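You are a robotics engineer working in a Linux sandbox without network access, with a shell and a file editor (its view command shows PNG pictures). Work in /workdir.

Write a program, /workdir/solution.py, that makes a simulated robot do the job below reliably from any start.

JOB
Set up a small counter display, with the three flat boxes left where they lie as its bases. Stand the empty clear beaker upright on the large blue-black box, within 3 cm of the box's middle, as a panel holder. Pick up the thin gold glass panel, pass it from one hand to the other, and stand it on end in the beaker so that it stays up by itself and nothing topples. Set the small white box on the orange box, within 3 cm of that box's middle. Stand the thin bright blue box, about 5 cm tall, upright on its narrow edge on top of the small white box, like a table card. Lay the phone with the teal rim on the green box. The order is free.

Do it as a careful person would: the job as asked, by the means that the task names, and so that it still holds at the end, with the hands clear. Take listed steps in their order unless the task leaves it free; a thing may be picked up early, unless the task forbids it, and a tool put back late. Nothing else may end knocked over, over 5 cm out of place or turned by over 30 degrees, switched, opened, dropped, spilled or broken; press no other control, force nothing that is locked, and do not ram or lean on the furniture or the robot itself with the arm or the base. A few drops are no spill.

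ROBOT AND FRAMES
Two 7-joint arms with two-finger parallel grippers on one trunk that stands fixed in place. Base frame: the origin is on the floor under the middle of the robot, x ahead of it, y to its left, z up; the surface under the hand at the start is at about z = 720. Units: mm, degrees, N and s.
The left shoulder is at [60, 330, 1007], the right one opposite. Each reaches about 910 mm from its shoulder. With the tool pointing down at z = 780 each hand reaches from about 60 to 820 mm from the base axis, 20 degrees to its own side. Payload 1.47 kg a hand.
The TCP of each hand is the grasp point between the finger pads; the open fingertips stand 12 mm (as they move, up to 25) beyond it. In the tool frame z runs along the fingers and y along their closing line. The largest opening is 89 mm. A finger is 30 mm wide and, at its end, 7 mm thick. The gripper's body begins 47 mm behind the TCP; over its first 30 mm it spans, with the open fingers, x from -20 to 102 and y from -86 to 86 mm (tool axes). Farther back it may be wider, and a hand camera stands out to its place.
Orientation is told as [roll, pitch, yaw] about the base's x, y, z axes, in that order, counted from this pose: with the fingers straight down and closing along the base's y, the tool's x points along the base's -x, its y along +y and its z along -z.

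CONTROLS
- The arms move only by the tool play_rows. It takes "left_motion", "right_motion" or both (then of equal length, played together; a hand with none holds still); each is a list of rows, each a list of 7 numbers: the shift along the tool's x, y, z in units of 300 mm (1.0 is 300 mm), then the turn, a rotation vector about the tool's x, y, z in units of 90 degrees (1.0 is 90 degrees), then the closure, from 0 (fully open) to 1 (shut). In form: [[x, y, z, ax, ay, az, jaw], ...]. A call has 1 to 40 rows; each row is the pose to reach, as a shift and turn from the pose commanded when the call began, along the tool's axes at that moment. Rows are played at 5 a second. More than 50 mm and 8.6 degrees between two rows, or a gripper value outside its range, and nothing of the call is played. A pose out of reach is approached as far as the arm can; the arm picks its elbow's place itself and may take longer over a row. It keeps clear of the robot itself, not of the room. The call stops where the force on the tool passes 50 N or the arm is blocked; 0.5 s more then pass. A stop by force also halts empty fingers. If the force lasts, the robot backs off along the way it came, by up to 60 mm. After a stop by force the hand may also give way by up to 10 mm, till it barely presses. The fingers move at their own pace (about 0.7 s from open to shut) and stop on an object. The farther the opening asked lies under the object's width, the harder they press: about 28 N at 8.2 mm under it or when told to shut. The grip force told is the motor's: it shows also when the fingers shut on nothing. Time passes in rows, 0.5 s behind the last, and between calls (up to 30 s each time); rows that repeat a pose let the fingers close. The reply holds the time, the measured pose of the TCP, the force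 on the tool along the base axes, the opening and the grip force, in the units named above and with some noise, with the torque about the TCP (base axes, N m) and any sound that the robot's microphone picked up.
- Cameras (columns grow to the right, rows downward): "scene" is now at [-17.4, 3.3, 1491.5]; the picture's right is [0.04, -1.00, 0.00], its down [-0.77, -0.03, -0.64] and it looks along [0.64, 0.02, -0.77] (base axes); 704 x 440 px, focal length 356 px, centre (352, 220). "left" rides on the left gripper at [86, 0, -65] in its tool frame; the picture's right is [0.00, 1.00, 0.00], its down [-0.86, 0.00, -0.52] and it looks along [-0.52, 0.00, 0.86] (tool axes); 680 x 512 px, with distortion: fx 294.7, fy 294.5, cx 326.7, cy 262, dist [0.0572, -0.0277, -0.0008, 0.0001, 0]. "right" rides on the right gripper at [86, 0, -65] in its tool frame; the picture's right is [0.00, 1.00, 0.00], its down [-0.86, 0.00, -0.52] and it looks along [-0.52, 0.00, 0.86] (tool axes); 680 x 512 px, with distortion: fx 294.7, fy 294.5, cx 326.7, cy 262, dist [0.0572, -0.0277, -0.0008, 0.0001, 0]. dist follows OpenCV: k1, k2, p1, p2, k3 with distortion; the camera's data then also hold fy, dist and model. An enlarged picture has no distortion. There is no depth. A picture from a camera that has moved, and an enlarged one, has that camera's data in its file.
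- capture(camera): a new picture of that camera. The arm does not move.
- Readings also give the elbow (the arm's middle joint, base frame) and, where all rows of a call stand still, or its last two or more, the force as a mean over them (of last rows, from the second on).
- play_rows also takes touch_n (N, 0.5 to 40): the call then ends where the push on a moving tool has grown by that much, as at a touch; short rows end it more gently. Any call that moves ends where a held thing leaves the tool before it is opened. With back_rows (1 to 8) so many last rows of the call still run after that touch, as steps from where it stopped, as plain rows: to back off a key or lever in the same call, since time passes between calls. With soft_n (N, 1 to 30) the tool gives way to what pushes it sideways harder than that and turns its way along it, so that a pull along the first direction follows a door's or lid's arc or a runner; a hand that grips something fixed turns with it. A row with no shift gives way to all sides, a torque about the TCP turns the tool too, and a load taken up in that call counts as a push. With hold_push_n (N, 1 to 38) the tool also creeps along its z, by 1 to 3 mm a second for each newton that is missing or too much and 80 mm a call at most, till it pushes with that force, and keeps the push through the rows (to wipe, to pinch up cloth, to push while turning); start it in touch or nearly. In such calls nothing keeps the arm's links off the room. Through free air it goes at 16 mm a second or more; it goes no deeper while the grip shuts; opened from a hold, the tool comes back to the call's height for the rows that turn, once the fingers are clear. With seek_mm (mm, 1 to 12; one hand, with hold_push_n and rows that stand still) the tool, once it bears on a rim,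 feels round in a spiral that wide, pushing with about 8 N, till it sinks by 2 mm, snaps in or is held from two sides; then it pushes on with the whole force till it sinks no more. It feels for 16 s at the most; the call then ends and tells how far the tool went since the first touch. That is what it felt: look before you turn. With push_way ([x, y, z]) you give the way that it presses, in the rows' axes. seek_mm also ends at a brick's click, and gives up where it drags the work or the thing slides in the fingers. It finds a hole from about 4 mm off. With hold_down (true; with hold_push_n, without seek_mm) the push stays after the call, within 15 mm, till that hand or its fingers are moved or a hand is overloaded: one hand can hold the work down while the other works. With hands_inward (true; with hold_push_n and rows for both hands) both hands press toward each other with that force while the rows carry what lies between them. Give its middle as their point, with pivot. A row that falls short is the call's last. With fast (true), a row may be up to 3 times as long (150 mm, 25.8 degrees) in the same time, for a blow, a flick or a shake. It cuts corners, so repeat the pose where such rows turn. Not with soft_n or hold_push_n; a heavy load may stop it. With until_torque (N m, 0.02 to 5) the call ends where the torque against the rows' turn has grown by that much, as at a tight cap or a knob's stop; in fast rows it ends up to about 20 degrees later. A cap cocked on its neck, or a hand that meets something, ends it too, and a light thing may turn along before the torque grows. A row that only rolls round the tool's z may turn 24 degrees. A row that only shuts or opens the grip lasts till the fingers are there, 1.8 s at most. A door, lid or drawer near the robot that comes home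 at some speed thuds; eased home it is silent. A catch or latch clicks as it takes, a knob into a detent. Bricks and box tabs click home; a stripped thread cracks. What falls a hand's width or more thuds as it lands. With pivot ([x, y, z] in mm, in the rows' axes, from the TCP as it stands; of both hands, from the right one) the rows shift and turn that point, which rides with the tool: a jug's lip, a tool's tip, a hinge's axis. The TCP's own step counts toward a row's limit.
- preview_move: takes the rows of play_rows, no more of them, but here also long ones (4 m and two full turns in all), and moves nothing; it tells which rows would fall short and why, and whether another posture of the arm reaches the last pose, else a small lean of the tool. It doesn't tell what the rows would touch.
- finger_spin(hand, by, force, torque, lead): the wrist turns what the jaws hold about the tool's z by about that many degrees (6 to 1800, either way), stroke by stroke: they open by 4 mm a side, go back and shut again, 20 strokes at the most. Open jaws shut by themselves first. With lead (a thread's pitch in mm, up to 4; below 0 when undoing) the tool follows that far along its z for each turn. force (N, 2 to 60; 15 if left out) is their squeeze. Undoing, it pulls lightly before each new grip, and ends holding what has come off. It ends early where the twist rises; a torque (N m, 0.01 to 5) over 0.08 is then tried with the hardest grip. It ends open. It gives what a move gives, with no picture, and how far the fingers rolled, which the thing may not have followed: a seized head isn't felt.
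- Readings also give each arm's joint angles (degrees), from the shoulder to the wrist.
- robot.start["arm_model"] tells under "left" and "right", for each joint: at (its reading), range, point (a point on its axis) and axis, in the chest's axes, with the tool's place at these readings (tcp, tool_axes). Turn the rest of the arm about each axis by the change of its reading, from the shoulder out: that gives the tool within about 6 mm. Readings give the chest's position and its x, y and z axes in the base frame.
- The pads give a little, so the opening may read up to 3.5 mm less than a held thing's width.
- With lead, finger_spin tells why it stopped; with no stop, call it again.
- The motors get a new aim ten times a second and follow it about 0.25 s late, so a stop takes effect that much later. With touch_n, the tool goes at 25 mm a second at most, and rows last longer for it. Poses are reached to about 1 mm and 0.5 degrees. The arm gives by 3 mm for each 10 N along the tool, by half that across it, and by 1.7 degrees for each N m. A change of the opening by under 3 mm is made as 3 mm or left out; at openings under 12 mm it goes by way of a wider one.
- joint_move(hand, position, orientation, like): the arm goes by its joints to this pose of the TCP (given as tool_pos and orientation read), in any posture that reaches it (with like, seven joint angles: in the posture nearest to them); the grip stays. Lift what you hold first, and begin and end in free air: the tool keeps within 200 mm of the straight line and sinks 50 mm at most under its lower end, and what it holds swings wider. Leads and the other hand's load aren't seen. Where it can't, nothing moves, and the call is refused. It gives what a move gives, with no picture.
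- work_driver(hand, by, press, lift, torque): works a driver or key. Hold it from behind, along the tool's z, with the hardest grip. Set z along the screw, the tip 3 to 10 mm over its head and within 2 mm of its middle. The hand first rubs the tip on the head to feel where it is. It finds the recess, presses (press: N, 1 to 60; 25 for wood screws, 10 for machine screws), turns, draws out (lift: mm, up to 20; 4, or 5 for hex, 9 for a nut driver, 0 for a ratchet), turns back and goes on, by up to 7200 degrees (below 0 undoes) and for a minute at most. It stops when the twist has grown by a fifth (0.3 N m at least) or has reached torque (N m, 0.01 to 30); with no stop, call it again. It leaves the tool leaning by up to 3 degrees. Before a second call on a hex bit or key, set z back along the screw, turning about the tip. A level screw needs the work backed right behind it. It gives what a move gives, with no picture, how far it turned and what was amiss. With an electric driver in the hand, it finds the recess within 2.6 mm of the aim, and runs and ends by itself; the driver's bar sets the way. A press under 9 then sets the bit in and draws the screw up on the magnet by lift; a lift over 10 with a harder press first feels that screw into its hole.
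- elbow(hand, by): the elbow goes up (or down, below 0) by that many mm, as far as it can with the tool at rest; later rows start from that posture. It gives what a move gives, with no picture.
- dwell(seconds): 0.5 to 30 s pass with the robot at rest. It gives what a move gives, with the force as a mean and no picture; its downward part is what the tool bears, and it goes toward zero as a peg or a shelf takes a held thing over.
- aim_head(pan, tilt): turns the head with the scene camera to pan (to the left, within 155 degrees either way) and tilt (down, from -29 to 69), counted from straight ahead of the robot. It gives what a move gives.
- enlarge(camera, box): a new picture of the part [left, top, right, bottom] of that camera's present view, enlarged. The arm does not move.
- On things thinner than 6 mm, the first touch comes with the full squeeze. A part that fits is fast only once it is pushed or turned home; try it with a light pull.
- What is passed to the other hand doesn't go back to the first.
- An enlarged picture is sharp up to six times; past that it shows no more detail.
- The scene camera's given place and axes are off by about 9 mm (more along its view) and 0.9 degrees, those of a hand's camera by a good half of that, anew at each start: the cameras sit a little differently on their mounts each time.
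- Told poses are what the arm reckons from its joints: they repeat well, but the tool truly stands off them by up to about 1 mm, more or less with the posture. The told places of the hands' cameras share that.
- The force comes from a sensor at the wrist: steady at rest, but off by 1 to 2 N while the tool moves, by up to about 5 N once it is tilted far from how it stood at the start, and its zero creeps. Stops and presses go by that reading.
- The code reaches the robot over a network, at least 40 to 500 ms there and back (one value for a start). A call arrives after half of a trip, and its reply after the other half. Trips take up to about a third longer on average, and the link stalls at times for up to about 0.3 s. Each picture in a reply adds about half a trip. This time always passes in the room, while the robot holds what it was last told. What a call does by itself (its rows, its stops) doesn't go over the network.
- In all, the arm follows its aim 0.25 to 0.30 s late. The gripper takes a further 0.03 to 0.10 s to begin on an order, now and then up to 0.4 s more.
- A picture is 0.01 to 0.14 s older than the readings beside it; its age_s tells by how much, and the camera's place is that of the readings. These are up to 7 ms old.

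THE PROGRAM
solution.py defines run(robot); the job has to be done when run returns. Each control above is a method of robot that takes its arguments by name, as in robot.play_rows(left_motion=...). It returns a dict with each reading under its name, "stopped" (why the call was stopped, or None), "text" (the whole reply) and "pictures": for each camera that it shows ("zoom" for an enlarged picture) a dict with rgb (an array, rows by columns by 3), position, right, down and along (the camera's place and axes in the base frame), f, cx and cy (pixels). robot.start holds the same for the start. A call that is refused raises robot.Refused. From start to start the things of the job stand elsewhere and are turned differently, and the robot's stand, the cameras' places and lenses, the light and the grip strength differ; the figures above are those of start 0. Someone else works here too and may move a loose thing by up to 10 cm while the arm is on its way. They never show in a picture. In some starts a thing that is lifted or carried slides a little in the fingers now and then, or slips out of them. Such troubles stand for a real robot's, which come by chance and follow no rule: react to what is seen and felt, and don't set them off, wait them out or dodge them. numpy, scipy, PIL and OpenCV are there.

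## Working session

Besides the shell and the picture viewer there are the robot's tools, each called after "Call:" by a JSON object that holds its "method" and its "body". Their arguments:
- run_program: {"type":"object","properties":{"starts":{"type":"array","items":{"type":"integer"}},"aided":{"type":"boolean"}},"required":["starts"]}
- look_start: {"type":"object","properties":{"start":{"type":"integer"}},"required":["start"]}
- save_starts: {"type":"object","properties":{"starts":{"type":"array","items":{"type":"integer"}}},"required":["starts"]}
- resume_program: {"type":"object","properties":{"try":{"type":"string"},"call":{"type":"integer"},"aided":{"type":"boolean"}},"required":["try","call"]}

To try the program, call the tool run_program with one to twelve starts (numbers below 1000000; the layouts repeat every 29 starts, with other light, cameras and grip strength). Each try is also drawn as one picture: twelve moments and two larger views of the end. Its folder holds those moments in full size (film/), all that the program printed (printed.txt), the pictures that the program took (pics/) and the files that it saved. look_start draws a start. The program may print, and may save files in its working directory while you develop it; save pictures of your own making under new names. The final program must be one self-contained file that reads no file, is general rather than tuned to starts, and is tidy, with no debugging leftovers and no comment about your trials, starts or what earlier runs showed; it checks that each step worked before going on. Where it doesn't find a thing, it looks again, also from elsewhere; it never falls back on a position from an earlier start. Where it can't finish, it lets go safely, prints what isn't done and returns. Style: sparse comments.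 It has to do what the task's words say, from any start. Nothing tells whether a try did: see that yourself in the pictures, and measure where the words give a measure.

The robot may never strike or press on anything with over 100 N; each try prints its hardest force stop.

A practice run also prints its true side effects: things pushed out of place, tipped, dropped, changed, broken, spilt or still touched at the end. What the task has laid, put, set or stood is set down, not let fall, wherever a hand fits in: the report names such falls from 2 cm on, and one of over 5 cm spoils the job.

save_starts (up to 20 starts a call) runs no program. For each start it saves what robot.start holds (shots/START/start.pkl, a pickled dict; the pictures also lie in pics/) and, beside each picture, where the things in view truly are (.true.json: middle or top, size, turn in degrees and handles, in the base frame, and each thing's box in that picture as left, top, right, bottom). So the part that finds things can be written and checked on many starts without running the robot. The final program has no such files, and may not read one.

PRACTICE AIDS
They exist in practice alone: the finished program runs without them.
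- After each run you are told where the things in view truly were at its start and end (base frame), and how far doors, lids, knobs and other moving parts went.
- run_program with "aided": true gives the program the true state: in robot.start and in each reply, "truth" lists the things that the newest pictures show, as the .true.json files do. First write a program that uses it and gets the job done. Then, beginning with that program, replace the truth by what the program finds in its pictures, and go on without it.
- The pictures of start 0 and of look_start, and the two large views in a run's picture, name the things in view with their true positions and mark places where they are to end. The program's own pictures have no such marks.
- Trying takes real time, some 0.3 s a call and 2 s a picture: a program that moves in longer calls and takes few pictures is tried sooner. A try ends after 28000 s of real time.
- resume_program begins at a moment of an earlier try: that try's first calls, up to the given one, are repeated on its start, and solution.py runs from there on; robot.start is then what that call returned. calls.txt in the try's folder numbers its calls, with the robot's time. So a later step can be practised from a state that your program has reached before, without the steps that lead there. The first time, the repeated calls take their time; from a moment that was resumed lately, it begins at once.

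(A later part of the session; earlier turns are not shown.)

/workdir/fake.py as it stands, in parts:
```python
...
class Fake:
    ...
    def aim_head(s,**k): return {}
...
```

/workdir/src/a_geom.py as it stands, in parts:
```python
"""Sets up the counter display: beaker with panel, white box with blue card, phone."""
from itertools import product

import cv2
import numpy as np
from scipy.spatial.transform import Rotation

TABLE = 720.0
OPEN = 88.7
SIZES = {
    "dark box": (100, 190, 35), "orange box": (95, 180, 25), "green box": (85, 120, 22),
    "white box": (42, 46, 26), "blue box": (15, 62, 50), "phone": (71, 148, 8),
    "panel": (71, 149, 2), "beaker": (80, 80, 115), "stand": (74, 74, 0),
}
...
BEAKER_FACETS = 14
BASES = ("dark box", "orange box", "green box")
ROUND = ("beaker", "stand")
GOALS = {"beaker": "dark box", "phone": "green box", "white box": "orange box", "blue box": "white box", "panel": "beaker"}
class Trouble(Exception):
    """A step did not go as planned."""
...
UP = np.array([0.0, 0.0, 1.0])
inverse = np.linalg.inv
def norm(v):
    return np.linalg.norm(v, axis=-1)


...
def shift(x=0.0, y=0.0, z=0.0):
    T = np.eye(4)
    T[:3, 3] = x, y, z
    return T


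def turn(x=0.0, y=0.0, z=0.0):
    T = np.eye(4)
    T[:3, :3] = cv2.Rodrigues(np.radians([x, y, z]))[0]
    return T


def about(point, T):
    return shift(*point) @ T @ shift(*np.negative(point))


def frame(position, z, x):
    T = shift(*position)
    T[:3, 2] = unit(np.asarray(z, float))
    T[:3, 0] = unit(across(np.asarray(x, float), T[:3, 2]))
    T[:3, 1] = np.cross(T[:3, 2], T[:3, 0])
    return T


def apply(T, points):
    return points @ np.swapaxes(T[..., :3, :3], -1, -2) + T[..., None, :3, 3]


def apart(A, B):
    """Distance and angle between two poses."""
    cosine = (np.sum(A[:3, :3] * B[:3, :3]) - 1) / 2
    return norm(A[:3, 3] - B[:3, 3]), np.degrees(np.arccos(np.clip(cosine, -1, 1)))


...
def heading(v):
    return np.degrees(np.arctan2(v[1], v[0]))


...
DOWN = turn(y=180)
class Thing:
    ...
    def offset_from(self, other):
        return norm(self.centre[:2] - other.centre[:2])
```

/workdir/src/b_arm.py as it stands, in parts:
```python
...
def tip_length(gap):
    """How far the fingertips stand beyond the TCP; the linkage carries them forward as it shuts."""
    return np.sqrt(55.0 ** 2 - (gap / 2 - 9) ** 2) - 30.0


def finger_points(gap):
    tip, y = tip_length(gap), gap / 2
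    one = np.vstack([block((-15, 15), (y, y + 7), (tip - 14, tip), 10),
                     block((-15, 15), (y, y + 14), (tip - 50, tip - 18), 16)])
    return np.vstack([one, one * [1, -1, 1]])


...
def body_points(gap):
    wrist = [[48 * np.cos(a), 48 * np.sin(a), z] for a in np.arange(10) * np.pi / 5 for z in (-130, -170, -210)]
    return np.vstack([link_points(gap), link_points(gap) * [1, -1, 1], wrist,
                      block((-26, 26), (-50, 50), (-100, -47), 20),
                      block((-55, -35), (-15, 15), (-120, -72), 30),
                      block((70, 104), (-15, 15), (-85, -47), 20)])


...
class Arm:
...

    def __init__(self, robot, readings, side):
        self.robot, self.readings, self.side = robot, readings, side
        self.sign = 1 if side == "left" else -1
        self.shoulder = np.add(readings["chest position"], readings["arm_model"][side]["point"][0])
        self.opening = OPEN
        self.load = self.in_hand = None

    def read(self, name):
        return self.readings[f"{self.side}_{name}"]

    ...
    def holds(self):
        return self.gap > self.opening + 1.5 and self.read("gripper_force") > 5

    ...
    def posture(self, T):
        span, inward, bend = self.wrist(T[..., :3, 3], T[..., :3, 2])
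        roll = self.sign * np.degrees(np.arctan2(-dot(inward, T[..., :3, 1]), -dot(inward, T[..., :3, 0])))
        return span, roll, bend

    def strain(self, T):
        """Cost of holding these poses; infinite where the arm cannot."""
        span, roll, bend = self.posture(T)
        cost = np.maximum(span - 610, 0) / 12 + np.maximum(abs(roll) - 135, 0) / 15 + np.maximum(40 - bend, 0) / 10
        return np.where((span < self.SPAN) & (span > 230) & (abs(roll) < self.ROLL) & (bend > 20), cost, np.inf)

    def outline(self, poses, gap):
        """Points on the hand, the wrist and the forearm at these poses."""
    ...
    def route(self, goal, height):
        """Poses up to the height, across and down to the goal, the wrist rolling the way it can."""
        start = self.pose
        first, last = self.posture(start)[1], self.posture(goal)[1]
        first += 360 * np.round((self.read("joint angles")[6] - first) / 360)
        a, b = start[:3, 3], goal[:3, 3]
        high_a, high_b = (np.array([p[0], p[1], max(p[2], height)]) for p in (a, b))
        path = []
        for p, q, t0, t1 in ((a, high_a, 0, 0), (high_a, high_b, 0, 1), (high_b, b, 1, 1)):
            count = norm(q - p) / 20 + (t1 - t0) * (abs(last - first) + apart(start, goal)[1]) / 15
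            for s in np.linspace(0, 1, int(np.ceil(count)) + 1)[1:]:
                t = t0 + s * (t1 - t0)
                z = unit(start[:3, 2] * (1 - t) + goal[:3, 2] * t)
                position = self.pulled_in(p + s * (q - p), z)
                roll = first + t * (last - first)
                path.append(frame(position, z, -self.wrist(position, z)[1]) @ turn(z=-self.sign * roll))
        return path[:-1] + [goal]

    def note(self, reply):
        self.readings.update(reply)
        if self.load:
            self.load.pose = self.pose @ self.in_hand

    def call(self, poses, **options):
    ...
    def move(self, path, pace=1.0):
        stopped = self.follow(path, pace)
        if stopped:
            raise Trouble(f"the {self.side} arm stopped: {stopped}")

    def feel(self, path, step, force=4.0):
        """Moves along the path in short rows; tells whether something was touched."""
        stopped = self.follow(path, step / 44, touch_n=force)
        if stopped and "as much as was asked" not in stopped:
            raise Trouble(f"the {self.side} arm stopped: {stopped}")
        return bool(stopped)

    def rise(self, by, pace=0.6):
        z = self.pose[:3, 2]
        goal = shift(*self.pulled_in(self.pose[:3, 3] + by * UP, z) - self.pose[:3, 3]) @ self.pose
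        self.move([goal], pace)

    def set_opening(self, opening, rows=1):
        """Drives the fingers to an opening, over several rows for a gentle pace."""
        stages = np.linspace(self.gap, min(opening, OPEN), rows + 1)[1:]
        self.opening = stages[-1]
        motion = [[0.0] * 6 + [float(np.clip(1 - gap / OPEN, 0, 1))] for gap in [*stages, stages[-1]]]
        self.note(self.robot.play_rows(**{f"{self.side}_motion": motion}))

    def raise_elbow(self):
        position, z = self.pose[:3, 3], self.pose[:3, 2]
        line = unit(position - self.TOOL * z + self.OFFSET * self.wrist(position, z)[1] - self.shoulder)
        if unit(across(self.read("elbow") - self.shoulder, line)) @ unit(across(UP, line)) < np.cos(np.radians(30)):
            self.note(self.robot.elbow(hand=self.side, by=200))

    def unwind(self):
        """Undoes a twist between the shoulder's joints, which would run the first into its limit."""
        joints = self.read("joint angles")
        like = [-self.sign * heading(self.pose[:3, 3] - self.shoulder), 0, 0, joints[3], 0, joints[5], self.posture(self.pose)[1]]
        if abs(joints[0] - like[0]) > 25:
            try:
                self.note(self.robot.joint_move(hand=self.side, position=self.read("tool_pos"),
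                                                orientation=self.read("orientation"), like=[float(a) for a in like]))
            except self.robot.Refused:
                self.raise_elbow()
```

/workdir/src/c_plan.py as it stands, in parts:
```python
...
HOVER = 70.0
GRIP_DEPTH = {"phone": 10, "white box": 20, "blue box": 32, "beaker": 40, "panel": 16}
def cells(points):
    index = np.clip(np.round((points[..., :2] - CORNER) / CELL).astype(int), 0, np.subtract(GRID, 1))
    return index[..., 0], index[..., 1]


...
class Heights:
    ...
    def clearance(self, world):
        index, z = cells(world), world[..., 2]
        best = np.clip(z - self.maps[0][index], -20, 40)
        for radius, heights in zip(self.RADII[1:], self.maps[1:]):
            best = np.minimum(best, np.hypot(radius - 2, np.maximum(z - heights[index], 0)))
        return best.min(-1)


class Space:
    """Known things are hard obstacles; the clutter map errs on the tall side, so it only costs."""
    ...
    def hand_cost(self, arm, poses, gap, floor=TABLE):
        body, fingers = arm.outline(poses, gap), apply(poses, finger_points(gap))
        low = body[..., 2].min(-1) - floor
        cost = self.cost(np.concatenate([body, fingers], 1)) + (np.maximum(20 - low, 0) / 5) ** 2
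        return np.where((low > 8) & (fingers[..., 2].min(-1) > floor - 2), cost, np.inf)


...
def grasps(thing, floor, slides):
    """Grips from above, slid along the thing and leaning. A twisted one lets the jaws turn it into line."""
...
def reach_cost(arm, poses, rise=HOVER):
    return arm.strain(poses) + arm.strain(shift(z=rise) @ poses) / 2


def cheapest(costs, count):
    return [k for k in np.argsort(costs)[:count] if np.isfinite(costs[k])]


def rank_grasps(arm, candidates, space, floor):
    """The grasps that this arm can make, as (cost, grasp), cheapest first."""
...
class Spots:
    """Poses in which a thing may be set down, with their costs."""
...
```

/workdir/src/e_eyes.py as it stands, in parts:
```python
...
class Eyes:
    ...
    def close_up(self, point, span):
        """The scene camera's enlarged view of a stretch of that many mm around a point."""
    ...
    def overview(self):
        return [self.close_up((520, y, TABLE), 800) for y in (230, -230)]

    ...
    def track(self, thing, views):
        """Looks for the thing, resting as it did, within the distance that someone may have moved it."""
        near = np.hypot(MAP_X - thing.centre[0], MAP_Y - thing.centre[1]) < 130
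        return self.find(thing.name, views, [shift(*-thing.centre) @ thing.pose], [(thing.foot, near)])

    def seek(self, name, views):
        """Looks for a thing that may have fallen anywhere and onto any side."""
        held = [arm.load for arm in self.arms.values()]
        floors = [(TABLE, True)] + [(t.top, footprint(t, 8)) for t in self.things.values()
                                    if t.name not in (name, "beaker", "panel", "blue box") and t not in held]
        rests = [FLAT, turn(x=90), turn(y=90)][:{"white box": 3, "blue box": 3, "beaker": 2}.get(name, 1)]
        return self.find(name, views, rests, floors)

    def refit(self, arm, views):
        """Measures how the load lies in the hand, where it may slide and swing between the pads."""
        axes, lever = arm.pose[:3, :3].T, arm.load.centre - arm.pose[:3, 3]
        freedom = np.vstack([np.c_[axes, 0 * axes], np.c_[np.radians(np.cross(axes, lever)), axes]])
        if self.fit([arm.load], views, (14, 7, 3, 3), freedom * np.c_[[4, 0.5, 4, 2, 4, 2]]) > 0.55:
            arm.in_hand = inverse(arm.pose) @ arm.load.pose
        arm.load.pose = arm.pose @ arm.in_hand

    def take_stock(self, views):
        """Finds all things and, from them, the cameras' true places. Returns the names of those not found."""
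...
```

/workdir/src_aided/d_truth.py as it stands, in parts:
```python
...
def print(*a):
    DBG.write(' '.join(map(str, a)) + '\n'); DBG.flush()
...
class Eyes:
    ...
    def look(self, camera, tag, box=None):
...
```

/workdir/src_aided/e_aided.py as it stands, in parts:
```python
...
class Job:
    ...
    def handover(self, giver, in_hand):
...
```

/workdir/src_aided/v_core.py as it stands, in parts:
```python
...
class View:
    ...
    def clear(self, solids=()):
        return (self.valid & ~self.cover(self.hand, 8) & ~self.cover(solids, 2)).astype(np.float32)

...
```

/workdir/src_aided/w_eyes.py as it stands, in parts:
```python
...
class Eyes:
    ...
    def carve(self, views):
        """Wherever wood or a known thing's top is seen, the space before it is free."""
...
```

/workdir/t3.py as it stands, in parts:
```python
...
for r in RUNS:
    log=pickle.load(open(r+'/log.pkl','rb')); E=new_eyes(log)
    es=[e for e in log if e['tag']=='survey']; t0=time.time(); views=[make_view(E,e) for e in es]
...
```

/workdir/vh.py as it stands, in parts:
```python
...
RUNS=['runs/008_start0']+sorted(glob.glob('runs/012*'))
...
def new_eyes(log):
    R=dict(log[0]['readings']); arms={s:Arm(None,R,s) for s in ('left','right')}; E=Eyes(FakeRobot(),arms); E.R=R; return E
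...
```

```bash
cd /workdir; cat > src/f_job.py <<'E'
# ---------------------------------------------------------------- the job

LOOKOUTS = (((420, 130, 1010), 0, 0), ((560, 40, 980), 90, 12), ((640, 200, 980), 180, 20), ((520, 330, 1000), 270, 0))
LOOKOUT_SHIFTS = ((0, 0, 0), (-90, 110, 10))
SLIDES = {"phone": [(s, (s / 14) ** 2) for s in (0, -12, 12, -24, 24, -36, 36, -46, 46)],
          "panel": [(-42, 0), (42, 0), (-50, 0.5), (50, 0.5), (-57, 1.5), (57, 1.5)]}
LEEWAY = {"beaker": 20, "white box": 20, "blue box": 13, "phone": 28, "panel": 30}
MOUTH, SEAT = 37.0, 27.0  # the beaker's inner radius at the rim; the height at which its taper bears the panel
PITCH = 360 / BEAKER_FACETS
EASY, DETOUR = 12.0, 6.0


def by_cost(options):
    return min(options, key=lambda option: option[0])


class Job:
    def __init__(self, robot):
        self.robot, self.readings = robot, dict(robot.start)
        self.arms = {side: Arm(robot, self.readings, side) for side in ("right", "left")}
        self.eyes = Eyes(robot, self.arms)
        self.things, self.unseen = self.eyes.things, []
        self.panel_arms, self.passed, self.widest = list(self.arms.values()), False, 0.0

    def other(self, arm):
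        return self.arms["right" if arm.side == "left" else "left"]

    def loads(self):
        return [arm.load for arm in self.arms.values() if arm.load]

    def space(self, floor=TABLE, without=None):
        return Space([thing for thing in self.things.values() if thing.top > floor + 1
                      and thing.name != without and thing not in self.loads()], self.eyes.clutter)

    def done(self, name):
        thing, base = self.things.get(name), self.things.get(GOALS[name])
        if not thing or not base or thing in self.loads() or thing.offset_from(base) > LEEWAY[name]:
            return False
        if name == "panel":
            return abs(thing.pose[2, 1]) > 0.8 and base.foot - 10 < thing.foot < base.top - 20
        return thing.upright and abs(thing.foot - base.top) < 6

    # ------------------------------------------------------------ getting about

    def travel(self, arm, goal):
        """Takes the lowest route on which the arm and its load keep clear."""
        gap, space = max(arm.gap, arm.opening), self.space()
        points = np.vstack([finger_points(gap)] + ([apply(arm.in_hand, arm.load.skin)] if arm.load else []))

        def margins(poses):
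            swept = np.concatenate([arm.outline(poses, gap), apply(poses, points)], 1)
            return np.array([space.known.clearance(swept).min(), space.clutter.clearance(swept).min(),
                             swept[..., 2].min() - TABLE])

        wanted = np.minimum(margins(np.array([arm.pose, goal])) - 1, 28)
        for height in np.arange(min(arm.pose[2, 3], goal[2, 3]), 1200, 30):
            path = arm.route(goal, height)
            if (margins(np.array(path)) >= wanted).all():
                break
        arm.move(path, 0.8 if arm.load else 1.0)
        arm.raise_elbow()

    def park(self, arm):
        goal = shift(360, arm.sign * 500, 1050) @ turn(z=arm.sign * 270) @ DOWN
        if not arm.load:
            arm.opening = OPEN
        if apart(arm.pose, goal)[0] > 20:
            self.travel(arm, goal)
        arm.unwind()

    def stand_back(self):
        """Takes both hands up and aside, with what they still hold."""
        for arm in self.arms.values():
            if arm.load and not arm.holds():
                del self.things[arm.load.name]
                arm.load = None
            if arm.pose[2, 3] < 970:
                if not arm.load:
                    arm.set_opening(arm.gap + 20, 2)
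                arm.rise(HOVER)
        for arm in self.arms.values():
            self.park(arm)

    # ------------------------------------------------------------ looking

    def sweep(self, offset):
        """Pictures of the table from all sides, by the hands that are free."""
        views = []
        for arm in self.arms.values():
            for position, yaw, lean in LOOKOUTS[::-1] * (arm.load is None):
                x, y, z = np.add(position, offset)
                self.travel(arm, shift(x, arm.sign * y, z) @ turn(y=-lean) @ turn(z=arm.sign * yaw) @ DOWN)
                views.append(self.eyes.look(arm.side))
            self.park(arm)
        return views + self.eyes.overview()

    def survey(self):
        self.readings.update(self.robot.aim_head(pan=0, tilt=50))
        views = []
        for offset in LOOKOUT_SHIFTS:
            views += self.sweep(offset)
            self.unseen = self.eyes.take_stock(views)
            if not self.unseen:
                break
        self.eyes.carve(views)

    def unconfirmed(self, names, views):
        """Follows the things in the views, the top ones first; one that is in place vouches for those under it."""
        missing, vouched = [], []
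        for name in names:
            if name in vouched or name in self.things and self.eyes.track(self.things[name], views):
                vouched += [GOALS[name]] if name in GOALS and self.done(name) else []
            else:
                missing.append(name)
        return missing

    def review(self):
        names = [name for name in (*reversed(GOALS), *BASES) if self.things.get(name) not in self.loads()]
        self.unseen = self.unconfirmed(names, self.eyes.overview() + [self.eyes.look(side) for side in self.arms])
        for offset in LOOKOUT_SHIFTS:
            if self.unseen:
                views = self.sweep(offset)
                self.unseen = [name for name in self.unconfirmed(self.unseen, views) if not self.eyes.seek(name, views)]

    # ------------------------------------------------------------ planning

    def spots_on_base(self, thing):
        base, period = self.things[GOALS[thing.name]], 180 if thing.name == "phone" else 90
        centre = shift(*base.centre[:2], base.top + thing.size[2] / 2) @ turn(z=heading(base.pose[:3, 0]))
        turns = list(product(range(0, 360, 15), (0,) if thing.name in ROUND else (0, 180)))
        costs = [0 if thing.name in ROUND else min(yaw % period, -yaw % period) / 15 for yaw, _ in turns]
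        poses = [centre @ turn(z=yaw) @ turn(x=flip) for yaw, flip in turns]
        return Spots(thing, poses, costs, self.space(base.top, thing.name), base.top)

    def spots_on_table(self, thing):
        """Bare places between the arms, where a thing can wait for another grip."""
        rests = [Thing(thing.name, turn(x=tilt)) for tilt in ((0, -40, 40) if thing.name == "panel" else (0,))]
        poses = np.array([shift(x, y, TABLE + rest.height / 2) @ turn(z=yaw) @ rest.pose for x, y, yaw, rest
                          in product(range(360, 700, 25), range(-250, 200, 25), range(0, 360, 30), rests)])
        bare = self.eyes.bare[cells(apply(poses, thing.skin))].all(1)
        costs = np.where(bare, DETOUR + norm(poses[:, :2, 3] - (520, -100)) / 80, np.inf)
        return Spots(thing, poses, costs, self.space(TABLE, thing.name), TABLE)

    def seat(self, arm, in_hand):
        """The cost and the pose of the panel in the beaker, held like this and set across the beaker's widest."""
        beaker, end = self.things["beaker"], held_end(in_hand)
        centre = shift(*beaker.centre[:2], beaker.foot + SEAT + SIZES["panel"][1] / 2)
        poses = np.array([centre @ turn(z=self.widest + k * PITCH) @ turn(x=90 * end) for k in range(BEAKER_FACETS)])
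        tools = poses @ inverse(in_hand)
        costs = reach_cost(arm, tools, 120) + self.space(without="panel").hand_cost(arm, tools, OPEN)
        return by_cost(zip(np.where(tools[:, 2, 2] < -0.55, costs, np.inf), poses))

    def meeting(self, giver, in_hand):
        """The cost, the panel's pose and the other hand's hold on its free end for the handover."""
        taker, space, end = self.other(giver), self.space(without="panel"), -held_end(in_hand)
        places = OFFERS if giver.side == "right" else MIRROR @ OFFERS @ MIRROR @ turn(z=180)
        places = places @ turn(z=90 - 90 * end)
        gives = places @ inverse(in_hand)
        give_costs = giver.strain(gives) + (places[:, 2, 3] - 880) / 100 + 4 * (1 + gives[:, 2, 2])
        options = [(np.inf, None, None)]
        for flip, lean in product((0, 180), (0, -15, 15)):
            hold = frame((0, end * 63, 0), (0, -end, 0), UP) @ turn(z=flip) @ turn(y=lean) @ shift(z=15 - tip_length(71))
            takes, waits = places @ hold, places @ hold @ shift(z=-60)
            costs = give_costs + taker.strain(takes) + taker.strain(waits) + 4 * (1 + takes[:, 2, 2])
            costs += (lean / 15) ** 2 + self.seat(taker, inverse(hold))[0]
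            rows = cheapest(costs, 120)
            if rows and hands_apart(inverse(in_hand), hold) > 20:
                costs = costs[rows] + space.cost(apply(places[rows], self.things["panel"].skin)) + sum(
                    space.hand_cost(arm, poses[rows], OPEN) for arm, poses in ((giver, gives), (taker, takes), (taker, waits)))
                options.append((costs.min(), places[rows[np.argmin(costs)]], hold))
        return by_cost(options)

    def plan(self, thing):
        """The cheapest way to take the thing and to go on with it, as (cost, arm, grasp)."""
        targets = [] if thing.name == "panel" else [self.spots_on_base(thing), self.spots_on_table(thing)]

        def onward(arm, grasp):
            if targets:
                return min(spots.best(arm, grasp.in_hand, grasp.width)[0] for spots in targets)
            return (self.seat if self.passed else self.meeting)(arm, grasp.in_hand)[0]

        floor = thing.foot if thing.foot < TABLE + 60 else TABLE
        candidates, space = grasps(thing, floor, SLIDES.get(thing.name, [(0, 0)])), self.space(floor, thing.name)
        best, known = (np.inf, None, None), {}
        for arm in self.arms.values() if targets else self.panel_arms:
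            for cost, grasp in rank_grasps(arm, candidates, space, floor):
                key = arm.side, grasp.in_hand.tobytes()
                if cost < best[0]:
                    known[key] = known[key] if key in known else onward(arm, grasp)
                    best = by_cost([best, (cost + known[key], arm, grasp)])
        return best

    def next_step(self):
        """The first thing that is easy to take now; a hard one waits till the others have made room."""
        step = None
        for name, base in GOALS.items():
            if name in self.things and not self.done(name) and (self.done(base) if base in GOALS else base in self.things):
                cost, arm, grasp = self.plan(self.things[name])
                step = (self.things[name], arm, grasp) if arm else step
                if cost < EASY:
                    break
        return step

    # ------------------------------------------------------------ handling

    def approach(self, thing, arm, grasp):
        """Comes over the thing and looks at it from there. Returns the arm, the grasp and the pose for it."""
        for _ in range(4):
            planned = thing.pose
            for idle in self.arms.values():
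                if idle is not arm or arm.twisted():
                    self.park(idle)
            arm.opening = grasp.opening
            self.travel(arm, shift(z=HOVER) @ grasp.pose)
            if not self.eyes.track(thing, [self.eyes.look(arm.side)]):
                raise Trouble(f"the {thing.name} is not where it was")
            distance, angle = apart(planned, thing.pose)
            if distance < 8 and angle < 6:
                return arm, grasp, thing.pose @ inverse(planned) @ grasp.pose
            _, arm, grasp = self.plan(thing)
            if not arm:
                break
        raise Trouble(f"no way to take the {thing.name}")

    def pick_up(self, thing, arm, grasp):
        arm, grasp, goal = self.approach(thing, arm, grasp)
        arm.move([shift(z=GRIP_DEPTH[thing.name] + 12) @ goal])
        if arm.feel([goal], 5):
            raise Trouble(f"a finger met something on its way around the {thing.name}")
        if grasp.on_floor:
            advance = (tip_length(grasp.width) - tip_length(arm.gap)) * abs(goal[2, 2])
            arm.feel([shift(z=-advance - 5) @ goal], 1.5, 3)
            arm.move([shift(z=arm.pose[2, 3] + advance + 1 - goal[2, 3]) @ goal])
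        arm.set_opening(grasp.width - SQUEEZE, 4)
        if not arm.holds() or abs(arm.gap - grasp.width) > 5.5:
            raise Trouble(f"the grip on the {thing.name} failed")
        arm.load, arm.in_hand = thing, grasp.in_hand
        if thing.name == "panel":
            self.panel_arms = [arm]
        arm.rise(50, 0.4)

    def gauge(self, arm):
        """Grips the standing beaker at four headings; the openings tell across which it is widest."""
        start, centre, gaps = arm.pose, arm.load.centre, [arm.gap]
        way = -arm.sign * np.sign(arm.posture(start)[1])
        arm.load = None
        for k in (1, 2, 3):
            arm.set_opening(OPEN)
            arm.call([about(centre, turn(z=way * k * PITCH / 4)) @ start])
            arm.set_opening(gaps[0] - SQUEEZE, 2)
            gaps.append(arm.gap)
        self.widest = heading(start[:3, 1]) + way * heading((gaps[0] - gaps[2], gaps[1] - gaps[3])) / BEAKER_FACETS

    def lower(self, arm, goal):
        """Brings the load down until it is borne, which has to happen near the expected height."""
        touched = arm.feel([shift(z=5) @ goal], 4) or arm.feel([shift(z=-8) @ goal], 1.2)
        if not touched or arm.pose[2, 3] > goal[2, 3] + 20:
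            raise Trouble(f"the {arm.load.name} did not land where it should")

    def let_go(self, arm, pose):
        thing = arm.load
        if thing.name == "beaker":
            self.gauge(arm)
        arm.load, thing.pose = None, pose
        arm.set_opening(arm.gap + 20, 3)
        arm.rise(HOVER)

    def set_down(self, arm):
        thing, base = arm.load, self.things[GOALS[arm.load.name]]
        for _ in range(3):
            targets, planned = (self.spots_on_base(thing), self.spots_on_table(thing)), base.pose
            cost, pose = by_cost(spots.best(arm, arm.in_hand, arm.gap) for spots in targets)
            if not np.isfinite(cost):
                raise Trouble(f"no place for the {thing.name}")
            self.travel(arm, shift(z=40) @ pose @ inverse(arm.in_hand))
            self.eyes.track(base, [self.eyes.look(arm.side)])
            if apart(planned, base.pose)[0] < 6:
                break
        self.lower(arm, pose @ inverse(arm.in_hand))
        self.let_go(arm, pose)
        if not self.eyes.track(thing, [self.eyes.look(arm.side)]):
            raise Trouble(f"the {thing.name} did not stay where it was set")

    def pass_panel(self, giver):
        taker, panel = self.other(giver), giver.load
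        cost, place, hold = self.meeting(giver, giver.in_hand)
        if not np.isfinite(cost):
            raise Trouble("no way to pass the panel")
        self.park(taker)
        self.travel(giver, place @ inverse(giver.in_hand))
        self.travel(taker, panel.pose @ hold @ shift(z=-60))
        self.eyes.refit(giver, [self.eyes.close_up(panel.centre, 350)] + [self.eyes.look(side) for side in self.arms])
        goal = panel.pose @ hold
        taker.move([goal @ shift(z=-40)])
        if not taker.feel([goal], 5):
            taker.set_opening(panel.size[0] - SQUEEZE, 4)
        if not taker.holds():
            taker.set_opening(OPEN)
            taker.move([goal @ shift(z=-60)])
            raise Trouble("the other hand missed the panel")
        giver.load, taker.load, taker.in_hand = None, panel, inverse(hold)
        self.panel_arms, self.passed = [taker], True
        giver.set_opening(OPEN, 2)
        giver.move([giver.pose @ shift(z=-70)])
        self.park(giver)

    def way_in(self, arm, seat):
        """One corner of the panel dips in and runs against the wall, so that the other clears the rim."""
        beaker = self.things["beaker"]
        side = seat[:3, 0] * np.sign(seat[:3, 0] @ (arm.shoulder - beaker.centre))
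        upright = shift(*(MOUTH - arm.load.size[0] / 2) * side + (beaker.height - SEAT - 9) * UP) @ seat
        tilted = about(beaker.centre + beaker.height / 2 * UP + MOUTH * side, turn(*13 * np.cross(UP, side))) @ upright
        stages = ((tilted, -9, 18), (tilted, -9, 0), (tilted, 2.5, 0), (upright, 2.5, -2), (seat, 0, 65))
        return [shift(*over * side + up * UP) @ pose @ inverse(arm.in_hand) for pose, over, up in stages]

    def aim_panel(self, arm):
        """Hangs the panel over the beaker and measures both. Returns the pose in which it is to stand."""
        panel, beaker = arm.load, self.things["beaker"]
        for _ in range(3):
            cost, seat = self.seat(arm, arm.in_hand)
            if not np.isfinite(cost):
                raise Trouble("no way to bring the panel to the beaker")
            self.travel(arm, shift(z=115) @ seat @ inverse(arm.in_hand))
            views = [self.eyes.look(arm.side), self.eyes.close_up(panel.centre - 60 * UP, 450)]
            self.eyes.refit(arm, views)
            self.eyes.track(beaker, views)
            if panel.offset_from(beaker) < 6:
                break
        return shift(*beaker.centre[:2] - seat[:2, 3]) @ seat

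    def stand_panel(self, arm):
        panel = arm.load
        for _ in range(4):
            seat = self.aim_panel(arm)
            start, *path = self.way_in(arm, seat)
            arm.move([start], 0.5)
            if not arm.feel(path, 4):
                break
            arm.rise(45)
        else:
            raise Trouble("the panel does not clear the beaker's rim")
        for twist in (0, 2, -1, 1):
            pose = about(seat[:3, 3], turn(z=twist * PITCH / 4)) @ seat
            goal = pose @ inverse(arm.in_hand)
            path = [shift(z=8) @ arm.pose, shift(z=arm.pose[2, 3] + 8 - goal[2, 3]) @ goal] if twist else []
            if not (arm.feel(path + [shift(z=8) @ goal], 4) or arm.feel([shift(z=-30) @ goal], 1.2)):
                arm.rise(150)
                raise Trouble("the beaker is not under the panel")
            if arm.pose[2, 3] < goal[2, 3] + 18:
                break
        self.let_go(arm, panel.pose)
        if not self.eyes.track(panel, [self.eyes.look(arm.side), self.eyes.close_up(panel.centre, 450)]):
            raise Trouble("the panel did not stay where it was set")

    def advance(self):
        """Does the next piece of the job; tells whether there was one."""
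        arm = next((arm for arm in self.arms.values() if arm.load), None)
        if not arm:
            step = self.next_step()
            if not step:
                return False
            self.pick_up(*step)
        elif arm.load.name != "panel":
            self.set_down(arm)
        else:
            (self.stand_panel if self.passed else self.pass_panel)(arm)
        return True

    def give_up(self):
        """Lays down what a hand still holds."""
        self.stand_back()
        for arm in self.arms.values():
            if arm.load:
                cost, pose = self.spots_on_table(arm.load).best(arm, arm.in_hand, arm.gap)
                if np.isfinite(cost):
                    self.travel(arm, shift(z=40) @ pose @ inverse(arm.in_hand))
                    self.lower(arm, pose @ inverse(arm.in_hand))
                    self.let_go(arm, pose)
                    self.park(arm)

    def attempt(self, action):
        try:
            return action()
        except (Trouble, self.robot.Refused) as trouble:
            print("Setback:", trouble)

    def round(self):
        """Looks the table over and does what is left; tells whether nothing was."""
        self.stand_back()
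        self.review() if self.things else self.survey()
        return not sum(1 for _ in takewhile(lambda _: self.advance(), range(24)))

    def run(self):
        if not any(self.attempt(self.round) for _ in range(10)):
            self.attempt(self.give_up)
        for name, base in GOALS.items():
            if not self.done(name):
                print(f"Not done: the {name} is not in its place at the {base}.")
            elif name in self.unseen:
                print(f"Not confirmed: the {name} was set down but is not seen there.")


def run(robot):
    Job(robot).run()
E
python3 - <<'E'
import re
p='/workdir/src/a_geom.py'; s=open(p).read()
s=s.replace("from itertools import product\n","from itertools import product, takewhile\n")
s=s.replace("from scipy.spatial.transform import Rotation\n","from scipy.spatial.distance import cdist\nfrom scipy.spatial.transform import Rotation\n")
s=s.replace("OPEN = 88.7\n","OPEN, SQUEEZE = 88.7, 9.0\n")
open(p,'w').write(s)
p='/workdir/src/b_arm.py'; s=open(p).read()
old=s[s.index("    def unwind(self):"):]
new='''    def twisted(self):
        """Whether the shoulder's joints are wound against each other, which would run the first into its limit."""
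        return abs(self.read("joint angles")[0] + self.sign * heading(self.pose[:3, 3] - self.shoulder)) > 25

    def unwind(self):
        if not self.twisted():
            return
        joints = self.read("joint angles")
        like = [-self.sign * heading(self.pose[:3, 3] - self.shoulder), 0, 0, joints[3], 0, joints[5], self.posture(self.pose)[1]]
        try:
            self.note(self.robot.joint_move(hand=self.side, position=self.read("tool_pos"),
                                            orientation=self.read("orientation"), like=[float(a) for a in like]))
        except self.robot.Refused:
            self.raise_elbow()


'''
s=s.replace(old,new)
open(p,'w').write(s)
p='/workdir/src/c_plan.py'; s=open(p).read()
s=s.rstrip('\n')+'''


# Poses in which the right hand may offer the panel, its free end toward the left hand.
OFFERS = np.array([shift(x, y, z) @ turn(z=yaw) @ turn(x=rise) for x, y, z, yaw, rise in
                   product((420, 480, 540), range(-150, 151, 75), (880, 930, 980, 1030), (-20, 0, 20), (0, 15, 30, 45))])
MIRROR = np.diag([1.0, -1, 1, 1])


def held_end(in_hand):
    return np.sign((inverse(in_hand) @ [0, 0, 5, 1])[1])


def hands_apart(A, B):
    hand = np.vstack([finger_points(OPEN), body_points(OPEN)])
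    return cdist(apply(A, hand), apply(B, hand)).min()


'''
open(p,'w').write(s)
E
python3 - <<'E'
import pickle,glob,numpy as np
exec(open('/workdir/vh.py').read().replace("'src/","'/workdir/src/").replace("'runs/","'/workdir/runs/"))
for r in RUNS[1:4]:
    log=pickle.load(open(r+'/log.pkl','rb')); E=new_eyes(log)
    print(r)
    for e in log:
        if e['camera']=='scene': continue
        E.R.update(e['readings']); a=E.arms[e['camera']]
        if e['tag'].split()[0] in('survey','hover','over','end','offer','offered'):
            print(' ',e['tag'][:14].ljust(14),a.side[0],a.read('joint angles'),'like J1',round(-a.sign*heading(a.pose[:3,3]-a.shoulder)),a.twisted())
print(E.R['arm_model']['left'])
E
```

```text
/workdir/runs/012_start17
  survey         l [76.9, -17.4, -42.7, 122.7, -12.4, 70.7, -140.5] like J1 29 True
  survey         l [73.6, 17.7, -46.6, 101.6, 8.3, 55.8, -64.5] like J1 30 True
  survey         l [72.4, 21.5, -64.9, 108.4, 22.2, 43.7, -1.2] like J1 13 True
  survey         l [106.7, 9.4, -110.6, 114.8, 9.5, 68.8, 82.4] like J1 0 True
  survey         r [-15.0, -3.0, 14.6, 114.7, 1.0, 68.4, 88.9] like J1 0 False
  survey         r [-6.7, 11.2, 22.0, 108.3, -13.2, 42.6, 22.5] like J1 13 False
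  survey         r [-4.0, 16.4, 40.9, 101.5, -21.2, 57.7, -45.2] like J1 30 True
  survey         r [-9.6, -15.8, 34.8, 123.4, 9.8, 69.6, -158.8] like J1 29 True
  hover beaker   r [-22.6, 19.5, 46.7, 114.3, -18.0, 53.4, -41.9] like J1 21 True
  over beaker    r [1.2, 27.9, 41.8, 101.4, -21.3, 59.0, 3.7] like J1 37 True
  hover phone    l [175.5, -54.2, -151.5, 67.9, -46.8, 68.3, 106.8] like J1 7 True
/workdir/runs/012_start3
  survey         l [95.7, -25.7, -57.0, 122.1, -22.3, 73.8, -131.8] like J1 29 True
  survey         l [87.2, 25.3, -64.6, 101.2, 20.6, 57.7, -72.8] like J1 30 True
  survey         l [66.5, 17.5, -57.3, 109.0, 15.3, 42.3, 3.5] like J1 13 True
  survey         l [72.9, -8.8, -69.2, 114.5, -9.0, 69.0, 96.8] like J1 0 True
  survey         r [5.0, -3.1, -4.9, 114.9, -0.3, 68.1, 90.7] like J1 0 False
  survey         r [10.8, 10.2, 3.3, 108.8, -7.9, 41.9, 18.8] like J1 13 False
  survey         r [15.7, 13.3, 18.1, 102.0, -12.5, 55.7, -50.9] like J1 30 False
  survey         r [12.6, -13.3, 15.1, 123.5, 3.4, 69.1, -153.8] like J1 29 False
  hover beaker   l [35.6, 38.5, 31.0, 82.5, -20.7, 65.0, 144.9] like J1 58 False
  over beaker    l [2.5, -17.4, 43.3, 144.2, 15.5, 49.7, 4.6] like J1 46 True
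  hover phone    l [-8.3, 46.1, 25.8, 83.5, 2.2, 50.7, -83.6] like J1 16 False
  hover phone    l [11.2, 55.0, 23.4, 63.7, -39.9, 74.8, 120.6] like J1 18 False
  over phone     l [55.3, 66.0, 13.7, 48.8, -14.6, 46.7, 2.9] like J1 62 False
  hover white bo l [8.5, 27.8, 4.0, 103.5, -6.9, 58.3, -20.6] like J1 10 False
  over white box l [6.3, -2.5, 3.8, 146.6, -5.5, 45.2, -20.7] like J1 8 False
  hover blue box l [1.9, 26.7, -2.6, 104.3, 1.7, 49.0, 12.4] like J1 0 False
  over blue box  l [10.5, -14.8, -2.2, 153.0, -1.6, 41.7, 64.7] like J1 8 False
  hover panel    r [3.7, 29.7, 17.3, 91.2, -9.6, 60.8, 113.1] like J1 18 False
  offer          r [-25.8, 12.9, 39.4, 134.2, 59.7, 42.2, 54.1] like J1 27 True
  offered        l [72.0, 2.4, -48.6, 125.1, 60.2, 50.8, -105.6] like J1 37 True
  over beaker    l [73.4, -23.1, -22.6, 126.6, -8.8, 75.1, -101.5] like J1 46 True
  over beaker    l [73.4, -23.1, -22.6, 126.6, -8.8, 75.1, -101.5] like J1 46 True
  end            l [1.3, -28.8, -16.0, 130.7, -8.1, 77.5, -101.0] like J1 -19 False
  end            r [-28.3, -27.9, 7.4, 131.0, 3.6, 76.8, -112.7] like J1 -19 False
/workdir/runs/012_start38
  survey         l [62.4, -14.6, -30.2, 122.9, -7.8, 69.9, -144.3] like J1 29 True
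  survey         l [61.1, 14.9, -32.0, 101.8, 2.0, 55.3, -60.5] like J1 30 True
  survey         l [59.2, 14.6, -48.8, 109.3, 10.0, 41.3, 7.2] like J1 13 True
  survey         l [59.2, -4.9, -57.3, 114.1, -4.5, 69.0, 93.3] like J1 0 True
  survey         r [-2.2, -2.9, 2.2, 114.9, 0.0, 67.9, 89.8] like J1 0 False
  survey         r [4.4, 10.3, 10.0, 108.9, -9.3, 41.8, 20.1] like J1 13 False
  survey         r [10.0, 14.0, 24.6, 101.7, -14.8, 56.4, -49.5] like J1 30 False
  survey         r [6.1, -13.6, 20.9, 123.0, 5.2, 69.6, -155.2] like J1 29 False
  hover beaker   r [-9.5, 12.5, 25.8, 117.9, -7.1, 51.2, -54.6] like J1 15 False
  over beaker    r [27.2, 34.6, 12.5, 83.3, -8.0, 63.1, 78.2] like J1 37 False
  hover phone    r [17.4, 65.5, 22.9, 55.4, -11.9, 34.5, -21.3] like J1 31 False
  over phone     r [-54.8, 40.8, 48.1, 104.0, -10.3, 70.5, -133.0] like J1 -6 True
  hover white bo l [11.6, 57.3, -4.9, 61.4, 1.4, 42.0, 8.5] like J1 8 False
  over white box l [-29.0, 32.2, 35.0, 106.0, -3.6, 60.6, -129.3] like J1 8 True
  hover blue box l [4.7, 48.9, -10.7, 67.9, 8.9, 63.7, 66.6] like J1 -2 False
  over blue box  l [13.7, 13.5, -6.1, 119.9, 2.2, 46.6, 51.2] like J1 8 False
  hover panel    r [-3.3, 59.7, 20.9, 47.8, 11.9, 66.4, 95.4] like J1 14 False
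  offer          r [-52.4, 24.5, 59.8, 135.9, 64.4, 43.9, 39.9] like J1 26 True
  offered        l [43.0, 5.6, -27.0, 130.3, 79.6, 59.7, -127.8] like J1 35 False
  over beaker    l [50.3, 22.2, -26.7, 79.2, 9.9, 81.0, -136.4] like J1 30 False
  over beaker    l [50.4, 22.1, -26.7, 79.3, 9.9, 80.9, -136.3] like J1 30 False
  end            l [26.3, -35.0, -34.8, 130.2, -19.3, 80.2, -90.1] like J1 -19 True
  end            r [-57.9, -33.1, 30.1, 130.6, 16.3, 79.1, -124.9] like J1 -19 True
{'at': [62.43, -27.41, -23.61, 116.92, -10.64, 88.44, -138.5], 'range': [[-175.0, 175.0], [-116.0, 118.0], [-175.0, 175.0], [-3.0, 181.0], [-175.0, 175.0], [-95.0, 178.0], [-175.0, 175.0]], 'point': [[60.0, 330.0, 0.0], [60.0, 330.0, 0.0], [-2.4, 449.6, 260.1], [36.0, 421.4, 282.3], [303.4, 204.0, 349.6], [303.4, 204.0, 349.6], [360.4, 153.6, 252.7]], 'axis': [[0.0, 0.0, -1.0], [0.8864, 0.4629, 0.0], [0.2131, -0.4081, -0.8877], [0.6476, 0.7393, -0.1844], [-0.7487, 0.6624, 0.0258], [0.6626, 0.749, 0.0002], [-0.0012, 0.0008, 1.0]], 'slides': [False, False, False, False, False, False, False], 'tcp': [360.6, 153.4, 102.9], 'tool_axes': [[-1.0, -0.0001, -0.0012], [-0.0001, 1.0, -0.0008], [0.0012, -0.0008, -1.0]]}
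```

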